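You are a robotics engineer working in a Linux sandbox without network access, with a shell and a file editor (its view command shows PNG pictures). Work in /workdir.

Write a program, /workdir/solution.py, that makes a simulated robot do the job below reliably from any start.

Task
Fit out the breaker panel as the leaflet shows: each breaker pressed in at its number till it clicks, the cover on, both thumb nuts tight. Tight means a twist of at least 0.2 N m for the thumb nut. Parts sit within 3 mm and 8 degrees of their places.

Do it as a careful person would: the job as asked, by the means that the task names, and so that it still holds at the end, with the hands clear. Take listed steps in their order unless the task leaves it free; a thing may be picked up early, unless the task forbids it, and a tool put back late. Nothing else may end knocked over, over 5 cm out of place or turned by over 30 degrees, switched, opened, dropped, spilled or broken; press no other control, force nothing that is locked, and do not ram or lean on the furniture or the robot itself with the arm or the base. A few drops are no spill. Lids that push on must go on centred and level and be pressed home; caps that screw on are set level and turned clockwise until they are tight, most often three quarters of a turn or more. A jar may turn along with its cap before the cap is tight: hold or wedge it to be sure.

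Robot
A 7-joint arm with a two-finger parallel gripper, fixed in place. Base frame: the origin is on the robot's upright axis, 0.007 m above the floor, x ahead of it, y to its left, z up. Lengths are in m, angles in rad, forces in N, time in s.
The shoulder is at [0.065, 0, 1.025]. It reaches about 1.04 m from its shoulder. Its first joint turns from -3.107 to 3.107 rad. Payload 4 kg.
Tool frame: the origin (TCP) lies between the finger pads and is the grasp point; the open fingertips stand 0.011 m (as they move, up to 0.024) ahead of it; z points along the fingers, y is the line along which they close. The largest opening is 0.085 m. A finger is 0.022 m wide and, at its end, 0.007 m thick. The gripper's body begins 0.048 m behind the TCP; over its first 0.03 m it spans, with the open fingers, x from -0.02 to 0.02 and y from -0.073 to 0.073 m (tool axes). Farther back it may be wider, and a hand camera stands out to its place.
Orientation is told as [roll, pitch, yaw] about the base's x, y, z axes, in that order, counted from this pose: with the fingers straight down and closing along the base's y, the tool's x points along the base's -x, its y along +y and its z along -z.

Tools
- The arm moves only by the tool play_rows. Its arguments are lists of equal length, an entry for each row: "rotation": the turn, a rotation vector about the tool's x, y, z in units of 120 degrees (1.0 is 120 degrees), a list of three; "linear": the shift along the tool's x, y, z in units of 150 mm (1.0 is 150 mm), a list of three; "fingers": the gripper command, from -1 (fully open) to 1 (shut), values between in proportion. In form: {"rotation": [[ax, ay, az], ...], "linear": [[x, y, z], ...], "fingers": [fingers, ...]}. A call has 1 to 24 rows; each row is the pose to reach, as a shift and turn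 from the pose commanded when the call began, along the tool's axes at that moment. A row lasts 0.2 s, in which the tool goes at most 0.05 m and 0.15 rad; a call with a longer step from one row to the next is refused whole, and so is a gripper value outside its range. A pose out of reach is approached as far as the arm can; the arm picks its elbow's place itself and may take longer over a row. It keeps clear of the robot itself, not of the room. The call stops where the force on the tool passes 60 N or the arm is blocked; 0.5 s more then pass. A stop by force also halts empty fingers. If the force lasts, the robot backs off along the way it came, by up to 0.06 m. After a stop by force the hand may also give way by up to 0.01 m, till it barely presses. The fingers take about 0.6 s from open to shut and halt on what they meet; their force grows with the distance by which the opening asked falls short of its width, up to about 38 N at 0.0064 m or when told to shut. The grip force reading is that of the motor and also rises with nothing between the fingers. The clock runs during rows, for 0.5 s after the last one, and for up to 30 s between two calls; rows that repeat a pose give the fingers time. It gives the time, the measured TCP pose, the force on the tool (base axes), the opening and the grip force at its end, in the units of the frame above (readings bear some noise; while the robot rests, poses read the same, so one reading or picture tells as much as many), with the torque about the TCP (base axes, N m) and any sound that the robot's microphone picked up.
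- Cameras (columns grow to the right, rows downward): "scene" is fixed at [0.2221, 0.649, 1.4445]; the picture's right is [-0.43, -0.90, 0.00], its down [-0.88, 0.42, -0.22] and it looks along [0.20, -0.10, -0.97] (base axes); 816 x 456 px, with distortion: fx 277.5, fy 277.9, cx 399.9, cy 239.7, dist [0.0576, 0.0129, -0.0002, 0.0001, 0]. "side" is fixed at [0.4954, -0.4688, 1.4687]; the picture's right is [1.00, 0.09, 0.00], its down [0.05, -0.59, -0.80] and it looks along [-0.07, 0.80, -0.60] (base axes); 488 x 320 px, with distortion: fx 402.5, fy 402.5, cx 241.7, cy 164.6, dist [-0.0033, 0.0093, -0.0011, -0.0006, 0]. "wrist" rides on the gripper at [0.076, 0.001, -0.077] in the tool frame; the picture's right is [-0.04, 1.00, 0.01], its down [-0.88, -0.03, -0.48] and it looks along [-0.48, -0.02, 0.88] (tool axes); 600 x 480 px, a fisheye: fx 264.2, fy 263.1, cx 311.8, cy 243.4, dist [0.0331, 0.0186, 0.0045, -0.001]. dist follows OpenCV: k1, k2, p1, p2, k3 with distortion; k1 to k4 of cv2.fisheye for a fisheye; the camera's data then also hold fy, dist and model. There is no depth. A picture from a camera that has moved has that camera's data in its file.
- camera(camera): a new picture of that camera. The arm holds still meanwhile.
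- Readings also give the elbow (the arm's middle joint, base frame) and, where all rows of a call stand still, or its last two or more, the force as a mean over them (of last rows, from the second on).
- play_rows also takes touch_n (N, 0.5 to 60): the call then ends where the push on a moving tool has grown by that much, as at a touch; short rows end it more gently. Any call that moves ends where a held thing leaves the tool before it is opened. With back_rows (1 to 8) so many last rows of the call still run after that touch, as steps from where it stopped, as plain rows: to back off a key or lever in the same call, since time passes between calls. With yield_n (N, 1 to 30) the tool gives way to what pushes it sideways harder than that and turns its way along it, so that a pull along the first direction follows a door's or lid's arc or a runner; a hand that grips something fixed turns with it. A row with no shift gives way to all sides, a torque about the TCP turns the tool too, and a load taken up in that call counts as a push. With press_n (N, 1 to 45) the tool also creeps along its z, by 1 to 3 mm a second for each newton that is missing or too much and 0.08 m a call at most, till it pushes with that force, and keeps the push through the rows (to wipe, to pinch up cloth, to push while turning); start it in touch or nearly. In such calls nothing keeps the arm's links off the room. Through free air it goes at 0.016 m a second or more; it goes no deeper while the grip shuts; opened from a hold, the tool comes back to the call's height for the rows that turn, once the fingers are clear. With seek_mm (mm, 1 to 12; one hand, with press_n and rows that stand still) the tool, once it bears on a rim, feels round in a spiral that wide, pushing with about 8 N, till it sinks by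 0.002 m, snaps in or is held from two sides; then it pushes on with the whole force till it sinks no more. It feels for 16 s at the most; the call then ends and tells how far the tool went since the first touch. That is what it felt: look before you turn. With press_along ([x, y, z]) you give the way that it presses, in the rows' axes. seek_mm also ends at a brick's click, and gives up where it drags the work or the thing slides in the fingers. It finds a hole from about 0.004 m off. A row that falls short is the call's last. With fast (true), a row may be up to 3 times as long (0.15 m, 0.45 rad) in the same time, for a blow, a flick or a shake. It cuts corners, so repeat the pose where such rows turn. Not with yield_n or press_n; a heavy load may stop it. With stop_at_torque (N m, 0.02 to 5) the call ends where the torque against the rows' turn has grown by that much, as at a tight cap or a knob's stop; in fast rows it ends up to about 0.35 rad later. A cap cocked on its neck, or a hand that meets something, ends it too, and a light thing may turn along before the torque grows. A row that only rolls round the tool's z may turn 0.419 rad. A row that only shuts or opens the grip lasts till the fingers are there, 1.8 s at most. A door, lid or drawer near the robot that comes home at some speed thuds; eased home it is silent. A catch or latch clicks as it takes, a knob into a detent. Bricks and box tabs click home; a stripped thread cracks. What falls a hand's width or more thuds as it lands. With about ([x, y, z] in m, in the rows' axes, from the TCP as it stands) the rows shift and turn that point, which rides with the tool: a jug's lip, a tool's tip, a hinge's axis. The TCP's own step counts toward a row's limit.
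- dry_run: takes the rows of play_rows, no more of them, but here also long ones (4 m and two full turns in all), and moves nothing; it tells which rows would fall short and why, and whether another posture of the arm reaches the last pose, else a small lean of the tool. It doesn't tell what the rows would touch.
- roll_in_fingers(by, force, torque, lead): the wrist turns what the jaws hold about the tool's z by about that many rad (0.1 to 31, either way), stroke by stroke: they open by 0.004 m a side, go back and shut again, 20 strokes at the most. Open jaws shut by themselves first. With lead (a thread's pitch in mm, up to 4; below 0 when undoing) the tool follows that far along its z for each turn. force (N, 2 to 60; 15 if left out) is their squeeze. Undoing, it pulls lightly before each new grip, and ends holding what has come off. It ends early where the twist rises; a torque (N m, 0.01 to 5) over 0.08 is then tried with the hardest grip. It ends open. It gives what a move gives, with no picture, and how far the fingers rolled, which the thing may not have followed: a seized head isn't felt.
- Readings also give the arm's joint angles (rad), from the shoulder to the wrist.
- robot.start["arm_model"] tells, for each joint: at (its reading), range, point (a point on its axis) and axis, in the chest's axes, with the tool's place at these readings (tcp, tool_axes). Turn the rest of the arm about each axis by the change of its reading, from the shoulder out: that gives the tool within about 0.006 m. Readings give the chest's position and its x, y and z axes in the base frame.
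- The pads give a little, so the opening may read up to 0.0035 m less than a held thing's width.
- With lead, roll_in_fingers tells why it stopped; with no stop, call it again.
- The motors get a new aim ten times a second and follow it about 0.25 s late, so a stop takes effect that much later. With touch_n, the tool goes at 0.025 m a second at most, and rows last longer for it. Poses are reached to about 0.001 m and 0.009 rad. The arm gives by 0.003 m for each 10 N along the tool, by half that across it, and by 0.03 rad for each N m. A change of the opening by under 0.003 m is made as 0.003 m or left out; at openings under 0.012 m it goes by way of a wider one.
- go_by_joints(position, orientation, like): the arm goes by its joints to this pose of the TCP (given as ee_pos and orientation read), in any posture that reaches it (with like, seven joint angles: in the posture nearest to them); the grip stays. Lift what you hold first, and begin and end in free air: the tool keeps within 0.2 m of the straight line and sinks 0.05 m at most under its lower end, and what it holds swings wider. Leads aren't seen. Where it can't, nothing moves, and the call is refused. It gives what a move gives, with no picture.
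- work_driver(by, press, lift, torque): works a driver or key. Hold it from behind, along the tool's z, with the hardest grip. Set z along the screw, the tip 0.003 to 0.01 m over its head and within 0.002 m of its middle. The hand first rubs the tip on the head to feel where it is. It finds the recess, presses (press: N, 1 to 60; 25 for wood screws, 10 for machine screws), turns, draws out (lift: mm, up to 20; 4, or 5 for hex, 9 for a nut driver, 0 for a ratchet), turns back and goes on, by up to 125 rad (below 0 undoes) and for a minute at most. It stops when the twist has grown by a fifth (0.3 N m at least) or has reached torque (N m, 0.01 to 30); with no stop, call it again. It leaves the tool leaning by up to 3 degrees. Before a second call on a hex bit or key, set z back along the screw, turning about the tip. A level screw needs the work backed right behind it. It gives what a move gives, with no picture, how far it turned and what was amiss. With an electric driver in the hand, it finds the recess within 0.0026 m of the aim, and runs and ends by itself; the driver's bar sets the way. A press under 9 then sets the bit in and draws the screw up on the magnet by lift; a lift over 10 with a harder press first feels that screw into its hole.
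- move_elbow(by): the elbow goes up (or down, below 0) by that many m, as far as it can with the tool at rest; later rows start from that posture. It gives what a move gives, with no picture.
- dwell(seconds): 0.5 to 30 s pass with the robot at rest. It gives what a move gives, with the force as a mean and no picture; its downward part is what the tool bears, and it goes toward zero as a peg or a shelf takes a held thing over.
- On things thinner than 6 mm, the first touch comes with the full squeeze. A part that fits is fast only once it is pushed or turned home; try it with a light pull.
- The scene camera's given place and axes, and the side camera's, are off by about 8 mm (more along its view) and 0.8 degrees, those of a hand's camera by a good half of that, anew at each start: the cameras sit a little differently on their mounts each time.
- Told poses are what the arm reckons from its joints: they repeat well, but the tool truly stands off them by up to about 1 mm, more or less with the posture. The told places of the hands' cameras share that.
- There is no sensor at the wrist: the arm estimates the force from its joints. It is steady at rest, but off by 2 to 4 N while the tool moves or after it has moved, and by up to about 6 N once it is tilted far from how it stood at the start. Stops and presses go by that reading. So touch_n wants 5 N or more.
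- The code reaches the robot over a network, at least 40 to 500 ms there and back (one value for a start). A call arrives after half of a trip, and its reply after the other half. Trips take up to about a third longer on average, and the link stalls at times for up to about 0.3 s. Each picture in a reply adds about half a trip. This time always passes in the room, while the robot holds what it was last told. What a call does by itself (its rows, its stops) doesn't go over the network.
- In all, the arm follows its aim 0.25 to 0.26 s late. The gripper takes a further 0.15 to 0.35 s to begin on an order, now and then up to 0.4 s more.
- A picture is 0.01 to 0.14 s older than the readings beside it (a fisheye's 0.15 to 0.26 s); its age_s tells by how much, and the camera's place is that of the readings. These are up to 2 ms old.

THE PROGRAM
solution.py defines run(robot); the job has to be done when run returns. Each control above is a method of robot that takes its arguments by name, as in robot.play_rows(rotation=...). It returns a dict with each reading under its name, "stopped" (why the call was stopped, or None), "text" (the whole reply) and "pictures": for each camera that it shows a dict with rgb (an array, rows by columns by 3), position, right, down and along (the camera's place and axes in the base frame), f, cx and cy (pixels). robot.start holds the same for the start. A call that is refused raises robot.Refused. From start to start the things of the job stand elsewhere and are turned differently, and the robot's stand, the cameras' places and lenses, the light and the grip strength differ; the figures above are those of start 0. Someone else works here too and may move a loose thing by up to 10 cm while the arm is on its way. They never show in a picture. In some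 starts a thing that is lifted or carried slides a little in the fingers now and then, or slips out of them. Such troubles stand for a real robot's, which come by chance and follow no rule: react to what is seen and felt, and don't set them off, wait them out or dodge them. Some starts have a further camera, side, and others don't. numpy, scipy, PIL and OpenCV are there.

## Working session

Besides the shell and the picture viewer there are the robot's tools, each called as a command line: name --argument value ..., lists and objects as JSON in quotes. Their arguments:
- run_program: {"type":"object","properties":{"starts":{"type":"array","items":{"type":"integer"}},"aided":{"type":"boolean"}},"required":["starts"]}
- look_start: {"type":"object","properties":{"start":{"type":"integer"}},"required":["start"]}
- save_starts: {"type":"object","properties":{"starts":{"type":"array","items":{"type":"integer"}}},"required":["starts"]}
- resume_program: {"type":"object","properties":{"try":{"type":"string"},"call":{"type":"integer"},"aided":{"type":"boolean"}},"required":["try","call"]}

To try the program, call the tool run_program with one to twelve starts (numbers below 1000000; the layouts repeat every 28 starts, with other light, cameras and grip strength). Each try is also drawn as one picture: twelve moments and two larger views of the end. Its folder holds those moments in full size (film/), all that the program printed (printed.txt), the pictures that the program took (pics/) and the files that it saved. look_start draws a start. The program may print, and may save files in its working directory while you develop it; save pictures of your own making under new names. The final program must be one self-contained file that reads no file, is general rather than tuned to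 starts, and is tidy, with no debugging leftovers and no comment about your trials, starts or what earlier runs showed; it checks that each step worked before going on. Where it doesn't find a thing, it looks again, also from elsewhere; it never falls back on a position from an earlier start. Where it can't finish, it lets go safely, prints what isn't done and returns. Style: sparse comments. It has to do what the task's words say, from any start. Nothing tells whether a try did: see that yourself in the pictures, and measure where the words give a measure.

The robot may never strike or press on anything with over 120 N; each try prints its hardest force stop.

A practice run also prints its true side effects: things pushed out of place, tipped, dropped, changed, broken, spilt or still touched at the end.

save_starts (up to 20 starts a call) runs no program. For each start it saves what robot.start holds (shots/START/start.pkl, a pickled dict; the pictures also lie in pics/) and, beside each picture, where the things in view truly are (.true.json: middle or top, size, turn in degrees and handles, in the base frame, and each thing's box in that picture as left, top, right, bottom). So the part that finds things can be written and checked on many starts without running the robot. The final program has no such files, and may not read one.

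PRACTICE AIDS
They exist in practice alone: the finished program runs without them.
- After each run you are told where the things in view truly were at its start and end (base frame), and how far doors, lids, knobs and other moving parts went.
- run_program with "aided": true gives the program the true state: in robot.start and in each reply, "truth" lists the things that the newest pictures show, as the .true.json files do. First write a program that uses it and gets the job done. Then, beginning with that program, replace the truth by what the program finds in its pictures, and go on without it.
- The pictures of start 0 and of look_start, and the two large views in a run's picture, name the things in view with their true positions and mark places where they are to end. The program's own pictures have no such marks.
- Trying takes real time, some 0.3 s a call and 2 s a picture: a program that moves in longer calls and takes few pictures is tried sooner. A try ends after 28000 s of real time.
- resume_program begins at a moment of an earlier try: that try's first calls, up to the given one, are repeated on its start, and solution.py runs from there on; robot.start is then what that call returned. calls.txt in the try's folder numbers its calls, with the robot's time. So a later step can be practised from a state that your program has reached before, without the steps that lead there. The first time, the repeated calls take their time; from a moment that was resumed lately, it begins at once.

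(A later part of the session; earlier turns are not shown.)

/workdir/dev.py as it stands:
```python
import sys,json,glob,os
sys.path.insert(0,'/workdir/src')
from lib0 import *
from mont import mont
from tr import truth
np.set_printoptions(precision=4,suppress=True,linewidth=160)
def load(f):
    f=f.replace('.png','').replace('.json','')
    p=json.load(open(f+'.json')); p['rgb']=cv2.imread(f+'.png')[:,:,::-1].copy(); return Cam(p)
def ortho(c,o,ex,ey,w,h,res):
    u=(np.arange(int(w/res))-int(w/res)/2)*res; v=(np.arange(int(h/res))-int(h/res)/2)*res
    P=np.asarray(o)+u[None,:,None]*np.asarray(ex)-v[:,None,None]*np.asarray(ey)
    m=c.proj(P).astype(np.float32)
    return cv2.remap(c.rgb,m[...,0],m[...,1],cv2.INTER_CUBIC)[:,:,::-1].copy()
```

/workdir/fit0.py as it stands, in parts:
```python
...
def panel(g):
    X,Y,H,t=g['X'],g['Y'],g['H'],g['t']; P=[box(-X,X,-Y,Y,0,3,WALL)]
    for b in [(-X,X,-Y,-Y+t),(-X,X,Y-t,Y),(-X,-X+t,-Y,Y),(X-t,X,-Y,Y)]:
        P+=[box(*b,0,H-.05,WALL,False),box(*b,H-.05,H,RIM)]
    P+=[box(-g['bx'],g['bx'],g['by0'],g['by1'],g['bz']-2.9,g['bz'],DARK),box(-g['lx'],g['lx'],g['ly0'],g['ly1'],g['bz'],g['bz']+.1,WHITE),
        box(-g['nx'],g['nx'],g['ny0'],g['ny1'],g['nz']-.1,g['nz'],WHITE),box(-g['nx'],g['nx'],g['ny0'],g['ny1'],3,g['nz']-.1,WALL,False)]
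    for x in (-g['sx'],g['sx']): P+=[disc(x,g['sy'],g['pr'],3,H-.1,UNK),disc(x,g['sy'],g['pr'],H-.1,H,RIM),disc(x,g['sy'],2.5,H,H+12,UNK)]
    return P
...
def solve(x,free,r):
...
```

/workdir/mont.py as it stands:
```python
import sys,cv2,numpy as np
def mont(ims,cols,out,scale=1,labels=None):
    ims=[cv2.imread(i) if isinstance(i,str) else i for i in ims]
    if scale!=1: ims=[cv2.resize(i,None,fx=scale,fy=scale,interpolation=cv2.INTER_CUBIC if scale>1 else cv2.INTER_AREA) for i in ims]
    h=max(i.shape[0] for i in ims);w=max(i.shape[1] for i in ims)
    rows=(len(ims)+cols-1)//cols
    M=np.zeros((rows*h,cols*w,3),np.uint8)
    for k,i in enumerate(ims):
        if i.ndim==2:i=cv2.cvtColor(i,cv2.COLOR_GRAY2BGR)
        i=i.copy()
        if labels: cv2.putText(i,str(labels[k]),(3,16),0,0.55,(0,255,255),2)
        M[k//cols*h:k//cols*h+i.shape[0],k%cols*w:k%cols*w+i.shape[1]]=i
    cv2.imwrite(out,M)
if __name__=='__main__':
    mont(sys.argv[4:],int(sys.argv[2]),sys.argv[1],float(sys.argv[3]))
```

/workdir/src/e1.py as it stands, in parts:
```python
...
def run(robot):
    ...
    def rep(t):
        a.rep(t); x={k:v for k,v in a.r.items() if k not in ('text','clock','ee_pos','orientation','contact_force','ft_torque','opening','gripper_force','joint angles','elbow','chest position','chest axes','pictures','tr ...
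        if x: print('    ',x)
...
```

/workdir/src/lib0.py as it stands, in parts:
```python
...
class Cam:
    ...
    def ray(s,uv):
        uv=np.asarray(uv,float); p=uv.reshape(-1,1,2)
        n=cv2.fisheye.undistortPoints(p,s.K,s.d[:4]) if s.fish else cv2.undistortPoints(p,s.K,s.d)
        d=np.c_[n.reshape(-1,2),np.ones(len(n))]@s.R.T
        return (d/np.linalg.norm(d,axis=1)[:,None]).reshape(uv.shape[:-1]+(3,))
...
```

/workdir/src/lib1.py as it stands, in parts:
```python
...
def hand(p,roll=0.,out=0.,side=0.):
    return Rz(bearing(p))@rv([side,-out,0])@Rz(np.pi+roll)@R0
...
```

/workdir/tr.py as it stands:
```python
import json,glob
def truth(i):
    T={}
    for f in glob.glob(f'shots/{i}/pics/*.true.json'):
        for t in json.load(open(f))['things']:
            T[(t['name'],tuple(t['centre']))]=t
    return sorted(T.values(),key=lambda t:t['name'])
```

View /workdir/v/a.png

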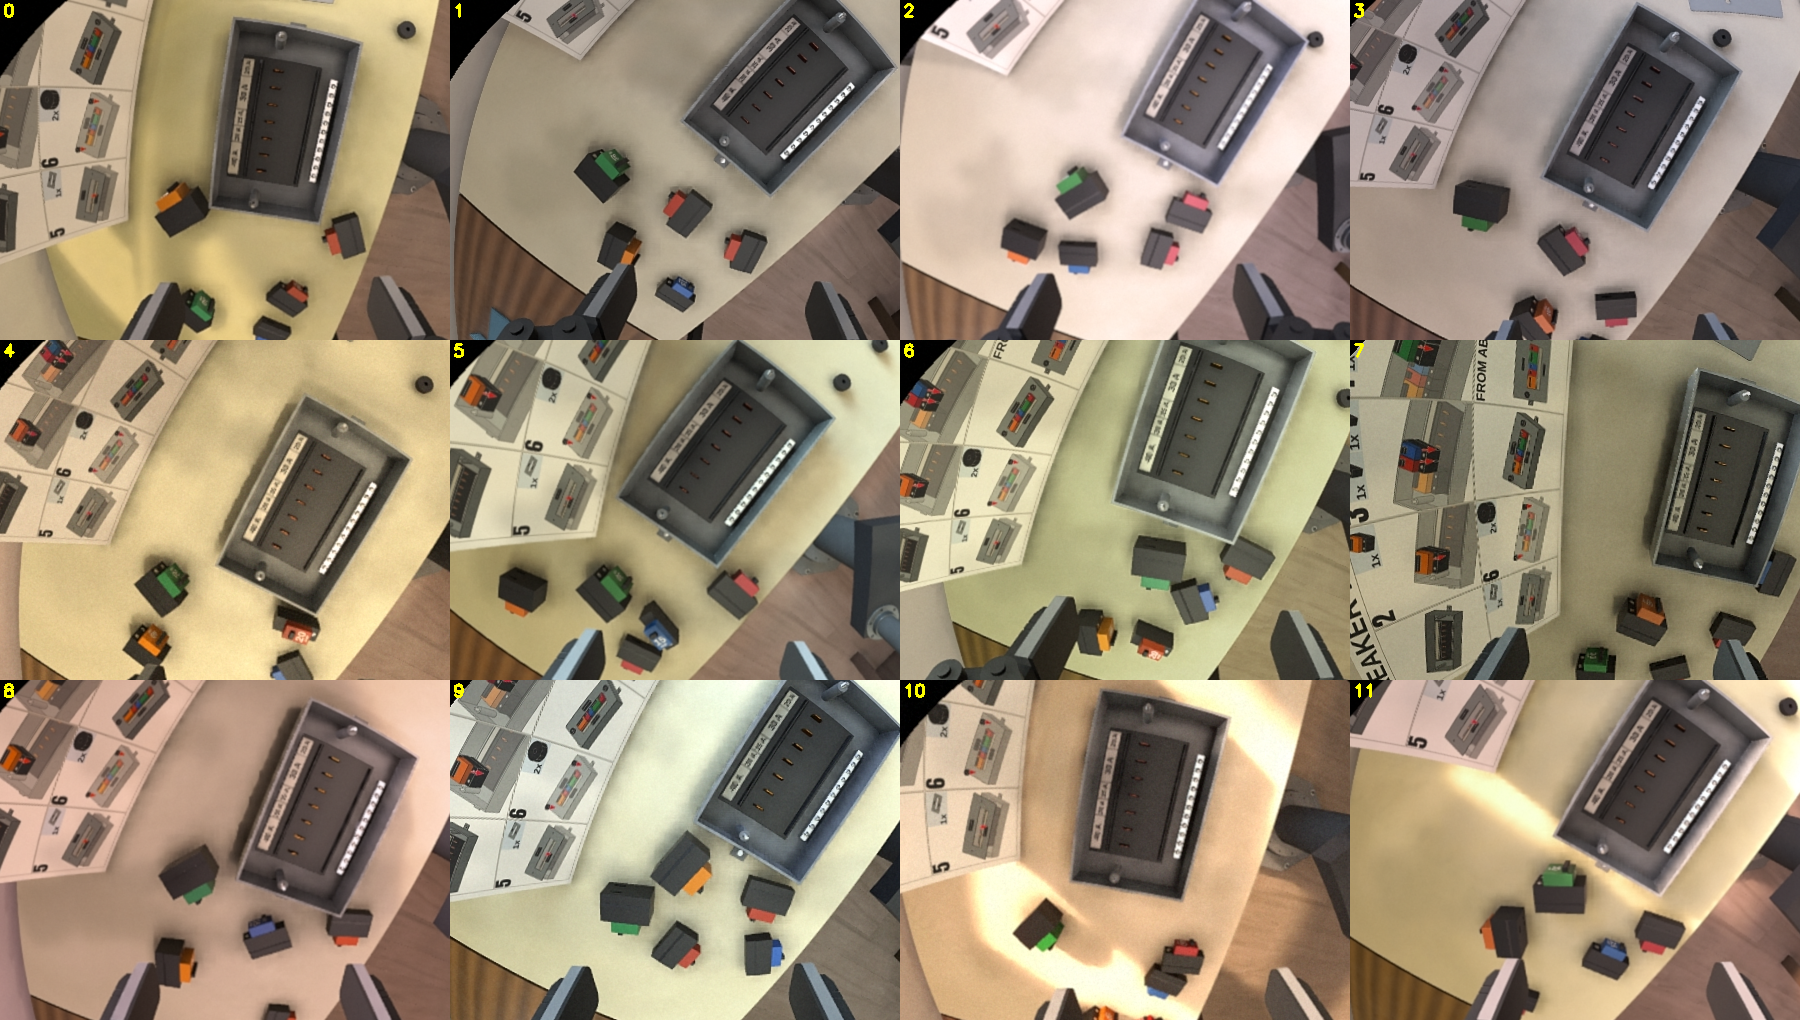

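```bash
cd /workdir && python -c "
import pickle
x=pickle.load(open('x17.pkl','rb')); print({k:round(float(v),1) for k,v in x.items() if k[0]!='v'})"; cat runs/008_start0/pics/003_wrist.json; echo; head -c 900 runs/008_start0/calls.txt; python -c "
from dev import *
D='runs/005_start17/pics/'
mont([cv2.imread(D+n+'_wrist.png')[:400] for n in ('007','016','035','061','066','076')],3,'v/a.png')"
```

```text
{'X': 134.6, 'Y': 84.7, 'H': 56.3, 't': 3.9, 'bx': 94.7, 'by0': -45.9, 'by1': 70.3, 'bz': 9.8, 'lx': 89.1, 'ly0': 52.2, 'ly1': 67.8, 'nx': 79.7, 'ny0': -69.9, 'ny1': -59.8, 'nz': 17.9, 'sx': 116.8, 'sy': 20.0, 'pr': 7.0, 'cX': 136.7, 'cY': 86.9, 'wy0': -21.8, 'wy1': 21.9, 'wx': 89.0, 'clx': 88.5, 'cly0': -41.8, 'cly1': -26.7, 'hy0': -60.0, 'hy1': 47.8, 'hx': 24.2, 'hw': 5.3, 'hz': 19.9, 'ox': 116.1, 'oy': 19.8, 'w1': 12.0, 'w2': 24.4, 'L': 36.9, 'h1': 43.6, 'h2': 61.2, 'h3': 69.0, 'ci': -0.2, 'c0': -20.8, 'c1': 20.9, 'ti': 6.0, 't0': 5.3, 't1': 12.7, 'px': 8.3, 'pz': 11.0, 'pt': 8.2, 'pdy': 0.1, 'or': 3.3, 's': 1.0, 'z': 743.7, 'Px': 300.8, 'Py': 401.5, 'Pa': -751.5, 'Cx': 671.7, 'Cy': 208.4, 'Ca': 1620.6, 'b15x': 14.6, 'b15y': 519.4, 'b15a': -753.5, 'b20x': 74.9, 'b20y': 431.6, 'b20a': 1461.7, 'b40x': 157.2, 'b40y': 593.6, 'b40a': 689.9, 'df': -0.4, 'dfy': -0.2, 'dcx': -1.5, 'dcy': -0.4, 'dk': -0.5, 'e0': 3.4, 'e1': 0.8, 'e2': 1.7, 'e3': 2.7, 'e4': -1.6, 'e5': -6.9}
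{"position": [0.087, 0.5642, 1.1472], "right": [0.0483, -0.9989, -0.0028], "down": [-0.877, -0.0437, 0.4783], "along": [-0.4779, -0.0206, -0.8782], "f": 264.2, "cx": 311.8, "cy": 243.4, "fy": 263.1, "dist": [0.0331, 0.0186, 0.0045, -0.001], "model": "fisheye", "age_s": 0.184}
1 5.1 s play_rows
2 5.3 s camera
3 7.2 s play_rows
4 7.5 s camera
5 9.4 s play_rows
6 9.6 s camera
7 11.5 s play_rows
8 11.8 s camera
9 13.7 s play_rows
10 13.9 s camera
11 15.9 s play_rows
12 16.1 s camera
13 18.0 s play_rows
14 18.3 s camera
```

View /workdir/v/a.png

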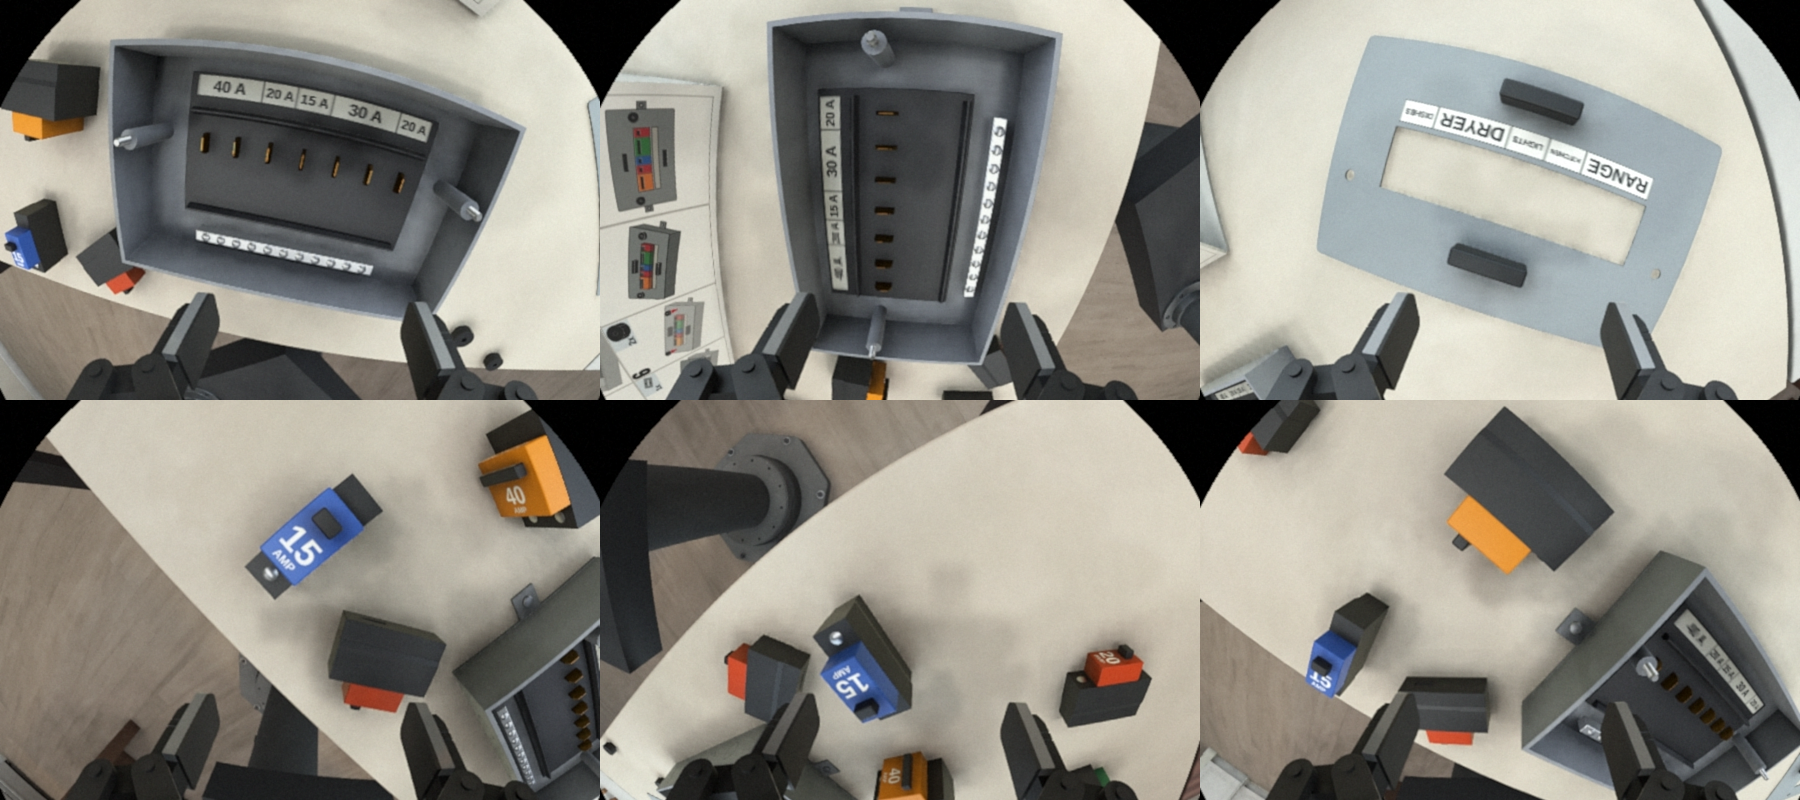

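```bash
mkdir -p /workdir/p && cd /workdir && cat > p/a_head.py <<'E'
"""Fit out the breaker panel: five breakers, the cover and two thumb nuts.

Everything is found with the wrist camera, by fitting solid models of the parts to the edges in its pictures.
Poses are 4 x 4 matrices in the base frame. Part shapes are in mm; their common scale is measured.
"""
import functools
import itertools

import cv2
import numpy as np
from scipy.spatial.transform import Rotation

MM = 1e-3
X, Y, Z = np.eye(3)
DOWN = np.diag([-1., 1., -1.])
SHOULDER = np.array([.06, 0., 1.025])
UPPER_ARM, FOREARM, HAND = .4208, .3143, .3095
WIDEST = .085

# The leaflet's plan, in its order: rating, and the middle of its seat along the panel.
SEATS = [(40, -63.5), (20, -25.4), (15, 0.), (30, 38.1), (20, 76.2)]
SEAT_Z, RIM_Z, STUD_TOP, PLATE_Z = 10., 56., 68., 2.
STUDS = [(-116., 20.), (116., 20.)]
HANDLES = (47.9, -60.)

TABLE, DARK, WALL, RIM, WHITE, PLATE, RED, BLUE, GREEN, ORANGE, VAGUE = range(11)
SHADES = np.log([[210, 203, 178], [58, 58, 58], [92, 94, 98], [145, 148, 155], [215, 215, 210], [160, 168, 175],
                 [200, 75, 65], [65, 92, 175], [60, 140, 80], [210, 125, 48], [128, 128, 128]]).astype(np.float32)
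CAPS = {40: (ORANGE, 24.5), 30: (GREEN, 24.5), 20: (RED, 12.), 15: (BLUE, 12.)}


class Setback(Exception):
    """A step did not work out, but may be tried again."""


# ---------------------------------------------------------------- geometry

def norm(v):
    return np.linalg.norm(v, axis=-1)


def unit(v):
    return v / (norm(v)[..., None] + 1e-12)


def turn(vector):
    return cv2.Rodrigues(np.array(vector, float))[0]


def turn_of(rotation):
    return Rotation.from_matrix(rotation).as_rotvec()


def pose(place=(0, 0, 0), rotation=np.eye(3)):
    frame = np.eye(4)
    frame[:3, :3], frame[:3, 3] = rotation, place
    return frame


def inverse(frame):
    return pose(-frame[:3, 3] @ frame[:3, :3], frame[:3, :3].T)


def apply(frame, points):
    return points @ frame[:3, :3].T + frame[:3, 3]


def moved(frame, shift, spin=(0, 0, 0)):
    return pose(frame[:3, 3] + shift, turn(spin) @ frame[:3, :3])


def corners(low, high):
    return np.array(list(itertools.product(*zip(low, high))))


# ---------------------------------------------------------------- shapes

class Prism:
    """A convex, counter-clockwise outline drawn up from z0 to z1."""

    def __init__(self, outline, z0, z1, paint, sharp=True):
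        flat = np.array(outline, float) * MM
        low, high = (np.c_[flat, np.full(len(flat), z * MM)] for z in (z0, z1))
        sides = unit(np.cross(np.roll(low, -1, 0) - low, Z))
        self.normals = np.r_[sides, [Z, -Z]].astype(np.float32)
        self.offsets = np.r_[(sides * low).sum(1), z1 * MM, -z0 * MM]
        self.low, self.high, self.paint = low.min(0), high.max(0), paint
        self.edges = list(zip(high, np.roll(high, -1, 0))) if sharp else []
        if sharp and z1 - z0 > 2.9:
            self.edges += list(zip(low, np.roll(low, -1, 0))) + list(zip(low, high))


def box(x0, x1, y0, y1, z0, z1, paint=VAGUE, sharp=True):
    (x0, x1), (y0, y1) = sorted((x0, x1)), sorted((y0, y1))
    return Prism([(x0, y0), (x1, y0), (x1, y1), (x0, y1)], z0, z1, paint, sharp)


def disc(x, y, radius, z0, z1, paint, sides=10):
    angles = np.arange(sides) * 2 * np.pi / sides
    radius /= np.cos(np.pi / sides)
    return Prism(np.c_[x + radius * np.cos(angles), y + radius * np.sin(angles)], z0, z1, paint)


class Shape:
    """Painted prisms, points along their edges, and the boxes that the hand has to keep off."""

    def __init__(self, parts, bulk=None, spacing=.003):
        self.parts, self.bulk = parts, bulk or parts
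        self.low, self.high = np.min([p.low for p in parts], 0), np.max([p.high for p in parts], 0)
        samples = [(a + (b - a) * (k + .5) / n, unit(b - a)) for part in parts for a, b in part.edges
                   for n in [max(1, int(norm(b - a) / spacing))] for k in range(n)]
        self.points, self.tangents = np.reshape(samples, (-1, 2, 3)).transpose(1, 0, 2)


def panel_bed():
    return [box(-94.8, 94.8, -46, 70.2, 7.2, 9.9, DARK), box(-89, 89, 52.2, 67.8, 9.9, 10, WHITE),
            box(-79.8, 79.8, -69.9, -59.9, 17.9, 18, WHITE), box(-79.8, 79.8, -69.9, -59.9, 3, 17.9, WALL, False)]


def panel_shape():
    x, y = 134.6, 84.7
    walls = [(-x, x, -y, 4 - y), (-x, x, y - 4, y), (-x, 4 - x, -y, y), (x - 4, x, -y, y)]
    bulk = [box(*wall, 0, RIM_Z, WALL, False) for wall in walls] + panel_bed()
    bulk += [disc(*stud, 7, 3, RIM_Z - .1, VAGUE) for stud in STUDS]
    bulk += [disc(*stud, 2.5, RIM_Z, STUD_TOP, VAGUE) for stud in STUDS]
    bulk += [box(side * x, side * (x + 24), -11, 11, 0, 5, VAGUE, False) for side in (-1, 1)]
    trim = [box(*wall, RIM_Z, RIM_Z + .1, RIM) for wall in walls] + [box(-x, x, -y, y, 0, 3, WALL)]
    return Shape(bulk + trim + [disc(*stud, 7, RIM_Z - .1, RIM_Z, RIM) for stud in STUDS], bulk, .005)


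def cover_shape():
    x, y, wide, deep = 136.8, 86.9, 89, 21.8
    strips = [(-x, x, -y, -deep), (-x, x, deep, y), (-x, -wide, -deep, deep), (wide, x, -deep, deep)]
    bulk = [box(*strip, 0, PLATE_Z, PLATE) for strip in strips]
    bulk += [box(-24.3, 24.3, at - 5.5, at + 5.5, PLATE_Z, 19.9, DARK) for at in HANDLES]
    marks = [box(-88.6, 88.6, -41.8, -26.7, PLATE_Z, PLATE_Z + .1, WHITE)]
    return Shape(bulk + marks + [disc(*stud, 3.3, PLATE_Z, PLATE_Z + .1, TABLE) for stud in STUDS], bulk, .004)


def breaker_shape(paint, half):
    bulk = [box(-half, half, -36.9, 36.9, 0, 43.8, DARK), box(-half, half, -20.9, 20.9, 43.8, 61.5, paint),
            box(6 - half, half - 6, 5.3, 12.7, 61.5, 69.3, DARK)]
    screws = [disc(x, -29, 3.4, 43.8, 44.8, WHITE, 8) for x in ((-12.7, 12.7) if half > 20 else (0,))]
    return Shape(bulk + screws, bulk, .0024)


SHAPES = {amps: breaker_shape(*cap) for amps, cap in CAPS.items()}
SHAPES.update(panel=panel_shape(), cover=cover_shape(), nut=Shape([disc(0, 0, 13.1, 0, 15.7, DARK, 24)]),
              bed=Shape(panel_bed() + [box(-112, 112, -76, 76, 7, 7.1, WALL), box(-125, 125, -89, 89, 6.9, 7)]))


def tip_ahead(opening):
    """How far the fingertips stand ahead of the TCP."""
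    return np.sqrt(.0571 ** 2 - (.0376 - (WIDEST - opening) / 2) ** 2) - .032


@functools.lru_cache(None)
def hand_shape(opening_mm):
    y, tip = opening_mm / 2, tip_ahead(opening_mm * MM) / MM
    parts = [box(-38, 38, -44, 44, -140, -78), box(-24, 24, -44, 44, -78, -60)]
    for s in (-1, 1):
        parts += [box(-11, 11, s * y, s * (y + 8), tip - 16, tip), box(-11, 11, s * y, s * (y + 14), tip - 37, tip - 16),
                  box(-20, 20, s * (y - 4), s * (y + 22), tip - 45, tip - 37),
                  box(-20, 20, s * (y - 14), s * (y + 31), tip - 62, tip - 45),
                  box(-20, 20, s * (y - 28), s * (y / 2 + 52), -95, tip - 62)]
    return Shape(parts, parts + [box(38, 108, -25, 25, -118, -70), box(-60, 75, -47, 47, -175, -118),
                                 box(-60, -38, -35, 35, -118, -85), box(-47, 47, -47, 47, -360, -175)])


class Thing:
    def __init__(self, kind, frame, scale=1., shape=None):
        self.kind, self.frame, self.scale, self.shape = kind, frame, scale, shape or SHAPES[kind]

    def at(self, frame):
        return Thing(self.kind, frame, self.scale, self.shape)

    def world(self, points):
        return apply(self.frame, np.asarray(points) * self.scale)

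    @property
    def centre(self):
        return self.world((self.shape.low + self.shape.high) / 2)

    @property
    def outline(self):
        return self.world(corners(self.shape.low, self.shape.high))

    @property
    def radius(self):
        return norm(self.shape.high - self.shape.low) * self.scale / 2

    def laid(self, spot, rotation):
        """The same thing turned so, resting with its middle over the spot."""
        turned = self.at(pose(rotation=rotation))
        return self.at(pose(spot - np.r_[turned.centre[:2], turned.outline[:, 2].min()], rotation))


def cast(things, origin, rays):
    """Distance and paint of the first surface along each ray."""
    depth, paint = np.full(len(rays), 9., np.float32), np.full(len(rays), TABLE)
    for thing in things:
        towards = thing.centre - origin
        near = np.flatnonzero(towards @ towards - (rays @ towards) ** 2 < thing.radius ** 2)
        if not len(near):
            continue
        start = apply(inverse(thing.frame), origin) / thing.scale
        local = (rays[near] @ thing.frame[:3, :3] / thing.scale).T.astype(np.float32)
        for part in thing.shape.parts:
            rate = part.normals @ local
            rate[rate == 0] = 1e-9
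            reach = (part.offsets - part.normals @ start).astype(np.float32)[:, None] / rate
            enter, leave = np.where(rate < 0, reach, 0).max(0), np.where(rate > 0, reach, 9).min(0)
            hit = (enter < leave) & (enter < depth[near])
            depth[near[hit]], paint[near[hit]] = enter[hit], part.paint
    return depth, paint


E
cat > p/b_vision.py <<'E'
# ---------------------------------------------------------------- vision

def camera_frame(picture):
    u, _, v = np.linalg.svd(np.array([picture['right'], picture['down'], picture['along']], float).T)
    return pose(picture['position'], u @ v)


class Mount:
    """The wrist camera's pose on the tool: as told, and as measured."""

    def __init__(self, told):
        self.told, self.frame = told, told


class View:
    def __init__(self, picture, mount, opening):
        self.mount, self.tool = mount, camera_frame(picture) @ inverse(mount.told)
        self.rgb = np.asarray(picture['rgb'], np.float32)
        self.focal = np.array([picture['f'], picture.get('fy', picture['f'])])
        self.middle = np.array([picture['cx'], picture['cy']])
        self.bend = np.r_[1., picture['dist'][:4]][::-1]
        self.hand = Thing('hand', self.tool, shape=hand_shape(round(opening / MM)))
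        lit = np.pad(self.rgb.max(2) > 12, 1).astype(np.uint8)
        self.clear = cv2.fillConvexPoly(np.zeros_like(lit), cv2.convexHull(cv2.findNonZero(
            cv2.erode(lit, np.ones((5, 5))))), 1)[1:-1, 1:-1].copy()
        for part in self.hand.shape.parts:
            pixels = self.project(self.hand.world(corners(part.low, part.high)))
            cv2.fillConvexPoly(self.clear, cv2.convexHull(pixels.round().astype(np.int32)), 0)
        self.clear = cv2.erode(self.clear, np.ones((9, 9)))

    @property
    def eye(self):
        return self.tool @ self.mount.frame

    def project(self, points):
        local = apply(inverse(self.eye), points)
        off = norm(local[..., :2]) + 1e-12
        angle = np.arctan2(off, local[..., 2]).clip(0, 1.6)
        return local[..., :2] * (angle * np.polyval(self.bend, angle ** 2) / off)[..., None] * self.focal + self.middle

    def rays(self, pixels):
        flat = (pixels - self.middle) / self.focal
        angles = np.linspace(0, 1.6, 400)
        angle = np.interp(norm(flat), angles * np.polyval(self.bend, angles ** 2), angles)[..., None]
        return np.concatenate([unit(flat) * np.sin(angle), np.cos(angle)], -1) @ self.eye[:3, :3].T

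    def on_level(self, pixels, height):
        rays, origin = self.rays(pixels), self.eye[:3, 3]
        return origin + rays * ((height - origin[2]) / np.minimum(rays[..., 2], -.01))[..., None]

    def shows(self, points):
        return sample(self.clear, self.project(np.atleast_2d(points))[None])[0] > 0

    def steepness(self, point):
        return unit(self.eye[:3, 3] - point)[2]


def sample(image, pixels, method=cv2.INTER_LINEAR):
    return cv2.remap(image, pixels.astype(np.float32), None, method)


def trace(view, thing, others, reach):
    """Find the thing's edges within reach pixels of where they should be.

    Gives the model points that should show, their edge normals and their offsets in the picture (nan: not found).
    """
    points, origin = thing.world(thing.shape.points), view.eye[:3, 3]
    keep = view.shows(points)
    keep[keep] = cast([thing, *others], origin, unit(points[keep] - origin))[0] > norm(points[keep] - origin) - 4e-4
    points, pixels = points[keep], view.project(points[keep])
    along = unit(view.project(points + 1e-4 * thing.shape.tangents[keep] @ thing.frame[:3, :3].T) - pixels)
    across = along[:, ::-1] * [-1, 1]
    before, after = cast([thing, *others], origin,
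                         view.rays(np.r_[pixels - 1.5 * across, pixels + 1.5 * across]))[1].reshape(2, -1)
    keep = (before != after) & (before != VAGUE) & (after != VAGUE)
    points, pixels, along, across = points[keep], pixels[keep], along[keep], across[keep]
    if not len(points):
        return points, across, np.zeros(0)
    change = unit(np.exp(SHADES[after[keep]]) - np.exp(SHADES[before[keep]]))
    steps = np.arange(-reach - 1.5, reach + 1.6, .5)
    line = pixels[:, None] + steps[:, None] * across[:, None]
    colour = np.mean([sample(view.rgb, line + k * along[:, None], cv2.INTER_CUBIC) for k in (-1.5, -.5, .5, 1.5)], 0)
    profile = (colour * change[:, None]).sum(2)
    slope = profile[:, 4:] - profile[:, :-4]
    left, top, right, steps = slope[:, :-2], slope[:, 1:-1], slope[:, 2:], steps[3:-3]
    merit = np.where((top >= left) & (top >= right) & (top > 9), top, 0) * np.exp(-.7 * (steps / reach) ** 2)
    best = np.arange(len(points)), merit.argmax(1)
    fine = .25 * (left - right)[best] / np.minimum((left + right - 2 * top)[best], -1e-6)
    return points, across, np.where(merit[best] > 0, steps[best[1]] + fine, np.nan)


def support(views, thing, others=()):
    """The share of the thing's edges that the pictures bear out."""
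    hits = [np.zeros(8)]
    for view in views:
        points, _, offsets = trace(view, thing, others, 3)
        hits.append(np.nan_to_num(np.exp(-.5 * (offsets / (.5 + .16 / norm(points - view.eye[:3, 3]))) ** 2)))
    return np.concatenate(hits).mean()


RESTING = (.01, .01, .0005, 0, 0, .2)


def fit(views, thing, others=(), slack=RESTING, reaches=(7, 4, 3), calibrate=False):
    """Move the thing onto its edges in the pictures; slack is the doubt in its shift and turn.

    With calibrate, its scale and the camera's mount are measured too. Each view may be slightly off by itself.
    """
    thing, mount = thing.at(thing.frame), views[0].mount
    shake = ([.0004] * 3 + [.001] * 3) * len(views)
    spread = np.r_[slack, np.array([.05] + [.005] * 3 + [.01] * 3) * calibrate, np.array(shake) * (len(views) > 1)]
    done = np.zeros(len(spread))
    for reach in reaches:
        rows, errors = [], []
        for k, view in enumerate(views):
            points, across, offsets = trace(view, thing, others, reach)
            found = ~np.isnan(offsets)
            points, across, eye = points[found], across[found], view.eye
            pull = np.stack([((view.project(points + 1e-5 * axis) - view.project(points)) * across).sum(1) / 1e-5
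                             for axis in (X, Y, Z)], 1)
            lever, swing = points - thing.frame[:3, 3], np.cross(pull, points - eye[:3, 3])
            row = np.zeros((len(points), len(spread)))
            row[:, :13] = np.c_[pull, np.cross(lever, pull), (lever * pull).sum(1),
                                -pull @ eye[:3, :3], swing @ eye[:3, :3]]
            row[:, 13 + 6 * k:19 + 6 * k] = np.c_[-pull, swing]
            rows.append(row * spread)
            errors.append(offsets[found])
        rows, errors, step = np.concatenate(rows), np.concatenate(errors), np.zeros(len(spread))
        for width in reach * np.array([1, .5, .3, .2, .15, .15]):
            weighted = rows.T / (1 + ((errors - rows @ step) / width) ** 2)
            step = np.linalg.solve(weighted @ rows + np.eye(len(step)), weighted @ errors - done)
        done[:13] += step[:13]
        step = step * spread
        thing.frame, thing.scale = moved(thing.frame, step[:3], step[3:6]), thing.scale * (1 + step[6])
        mount.frame = mount.frame @ pose(step[7:10], turn(step[10:13]))
    return thing


def edge_field(shades, valid):
    """Colour gradients, levelled so that faint and strong edges count nearly alike."""
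    smooth = cv2.GaussianBlur(shades, (0, 0), 1.)
    slopes = [cv2.Sobel(smooth, cv2.CV_32F, *order, scale=1 / 8) for order in ((1, 0), (0, 1))]
    size = np.sqrt((slopes[0] ** 2 + slopes[1] ** 2).sum(2) + .1 ** 2)
    gain = (cv2.erode(valid.astype(np.uint8), np.ones((5, 5))) / size)[..., None]
    return [slope * gain for slope in slopes]


def search(view, models, span, step, others=()):
    """Slide each model up to span over the table; gives (score, thing) for its best place, best first."""
    origin, centre = view.eye[:3, 3], np.mean([model.centre for model in models], 0)
    shadow = np.concatenate([model.outline for model in models]) - origin
    shadow = origin + shadow * (centre[2] - origin[2]) / np.minimum(shadow[:, 2:], -.02)
    half, margin = int(np.abs(shadow - centre).max() / step) + 4, int(span / step)

    def grid(n):
        return centre + step * np.dstack([*np.meshgrid(*[np.arange(-n, n + 1)] * 2), np.zeros((2 * n + 1,) * 2)])

    pixels = view.project(grid(half + margin))
    blur = max(.4, .4 * step * view.focal[0] / norm(centre - origin))
    seen = edge_field(np.log(sample(cv2.GaussianBlur(view.rgb, (0, 0), blur), pixels) + 5), sample(view.clear, pixels))
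    rays, found = unit(grid(half) - origin), []
    for model in models:
        paint = cast([model, *others], origin, rays.reshape(-1, 3))[1].reshape(rays.shape[:2])
        drawn = edge_field(SHADES[paint], paint != VAGUE)
        score = sum(cv2.matchTemplate(a, b, cv2.TM_CCORR) for a, b in zip(seen, drawn))
        _, best, _, (column, row) = cv2.minMaxLoc(score / (sum((d ** 2).sum() for d in drawn) + 5))
        found.append((best, model.at(moved(model.frame, step * np.array([column - margin, row - margin, 0])))))
    return sorted(found, key=lambda entry: -entry[0])


def spun(thing, spot, count, faces=(np.eye(3),)):
    return [thing.laid(spot, turn(Z * k * 2 * np.pi / count) @ face) for face in faces for k in range(count)]


E
cat > dv.py <<'E'
import sys,json,glob,os,pickle,time
from mont import mont
from tr import truth
for f in sorted(glob.glob('/workdir/p/[a-y]_*.py')): exec(compile(open(f).read(),f,'exec'))
np.set_printoptions(precision=4,suppress=True,linewidth=170)
def pic(f):
    f=f.replace('.png','').replace('.json','')
    p=json.load(open(f+'.json')); p['rgb']=cv2.imread(f+'.png')[:,:,::-1].copy(); return p
def mount_of(s):
    st=pickle.load(open(f'shots/{s}/start.pkl','rb'))
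    return Mount(inverse(pose(st['ee_pos'],Rotation.from_euler('xyz',st['orientation']).as_matrix()@DOWN))@camera_frame(st['pictures']['wrist']))
def views_of(d,s):
    m=mount_of(s); return [View(pic(f),m,.085) for f in sorted(glob.glob(d+'/pics/*_wrist.png'))]
def draw(v,things,k=1,mask=True):
    im=v.rgb[:,:,::-1].astype(np.uint8).copy()
    if mask: im[v.clear==0,0]=130
    im=cv2.resize(im,None,fx=k,fy=k,interpolation=cv2.INTER_CUBIC)
    for t in things:
        P,n,o=trace(v,t,[u for u in things if u is not t],3)
        for u,e in zip(v.project(P),o):
            x,y=np.round((u+.5)*k-.5).astype(int); im[y:y+1+(k>1),x:x+1+(k>1)]=(0,255,0) if abs(e)<1.2 else (0,0,255)
    return im
def yaw(T): return np.arctan2(T[1,0],T[0,0])
E
cat > t1.py <<'E'
from dv import *
ims=[]
for s in range(12):
    V=views_of(f'runs/008_start{s}',s)[1:]; out=[]; t0=time.time()
    for v in V:
        spot=v.on_level(v.middle-[0,90],.74)
        sc,t=search(v,spun(Thing('bed',pose()),spot,60),.25,.005)[0]
        out.append((sc,t,v))
    sc,t,v=max(out,key=lambda e:e[0]); t1=time.time()
    P=Thing('panel',t.frame); P=fit([v],P,slack=(.02,.02,.02,0,0,.2),reaches=(8,5,3)); s0=support([v],P)
    Q=fit([v],Thing('panel',moved(t.frame,0,Z*np.pi)),slack=(.02,.02,.02,0,0,.2),reaches=(8,5,3))
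    P=fit(V,P,slack=(.02,.02,.02,0,0,.2),reaches=(10,7,4,3),calibrate=True)
    T=[t for t in truth(s) if 'cover' in t['name']][0]
    print(s,np.round([o[0] for o in out],2),round(s0,2),round(support([v],Q),2),round(support(V,P),2),P.frame[:3,3],round(yaw(P.frame),3),round(P.scale,3),'true',T['foot_top_z'][0],round(T['size'][0]/.274,3),round(t1-t0,1),round(time.time()-t1,1))
    ims.append(draw(v,[P]))
mont(ims[:6],3,'v/a.png')
E
python t1.py
```

```text
0 [0.71 0.66 0.86 0.87 0.56 0.42 0.63] 0.71 0.43 0.71 [0.4219 0.4144 0.731 ] -0.81 0.994 true 0.733 0.993 2.6 0.2
1 [0.5  0.62 0.62 0.88 0.88 0.84 0.31] 0.45 0.31 0.65 [0.5271 0.1754 0.7356] -1.586 1.016 true 0.741 1.015 2.6 0.2
2 [0.54 0.73 0.7  0.63 0.49 0.59 0.6 ] 0.68 0.29 0.68 [0.2924 0.4204 0.7241] -0.79 0.96 true 0.736 0.949 2.6 0.2
3 [0.53 0.59 0.54 0.82 0.78 0.56 0.57] 0.72 0.43 0.67 [0.5197 0.1926 0.7362] -1.467 1.033 true 0.732 1.044 2.5 0.2
4 [0.68 0.78 0.78 0.6  0.59 0.57 0.62] 0.7 0.32 0.72 [0.2416 0.4866 0.7297] -0.708 0.97 true 0.735 0.964 2.5 0.2
5 [0.56 0.75 0.69 0.73 0.5  0.54 0.59] 0.71 0.31 0.69 [0.3172 0.4731 0.7374] -0.819 1.045 true 0.742 1.047 2.5 0.2
6 [0.47 0.58 0.56 0.59 0.69 0.48 0.5 ] 0.14 0.12 0.15 [0.4911 0.4336 0.6942] 2.237 1.007 true 0.748 1.051 2.5 0.2
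7 [0.57 0.5  0.5  0.62 0.85 0.83 0.47] 0.62 0.26 0.66 [0.4747 0.0614 0.7356] -1.464 0.992 true 0.735 0.993 2.6 0.2
8 [0.55 0.61 0.54 0.51 0.74 0.8  0.51] 0.59 0.29 0.56 [0.5144 0.0831 0.7264] -1.646 0.976 true 0.738 0.971 2.5 0.2
9 [0.56 0.64 0.63 0.82 0.8  0.62 0.38] 0.78 0.32 0.74 [0.4649 0.1552 0.7379] -1.489 1.036 true 0.735 1.029 2.5 0.2
10 [0.63 0.6  0.78 0.79 0.57 0.56 0.63] 0.7 0.28 0.69 [0.4495 0.4184 0.7512] -0.904 0.984 true 0.744 0.978 2.5 0.2
11 [0.54 0.57 0.64 0.77 0.77 0.51 0.44] 0.72 0.28 0.61 [0.5113 0.2095 0.7452] -1.467 1.022 true 0.744 1.033 2.4 0.2
```

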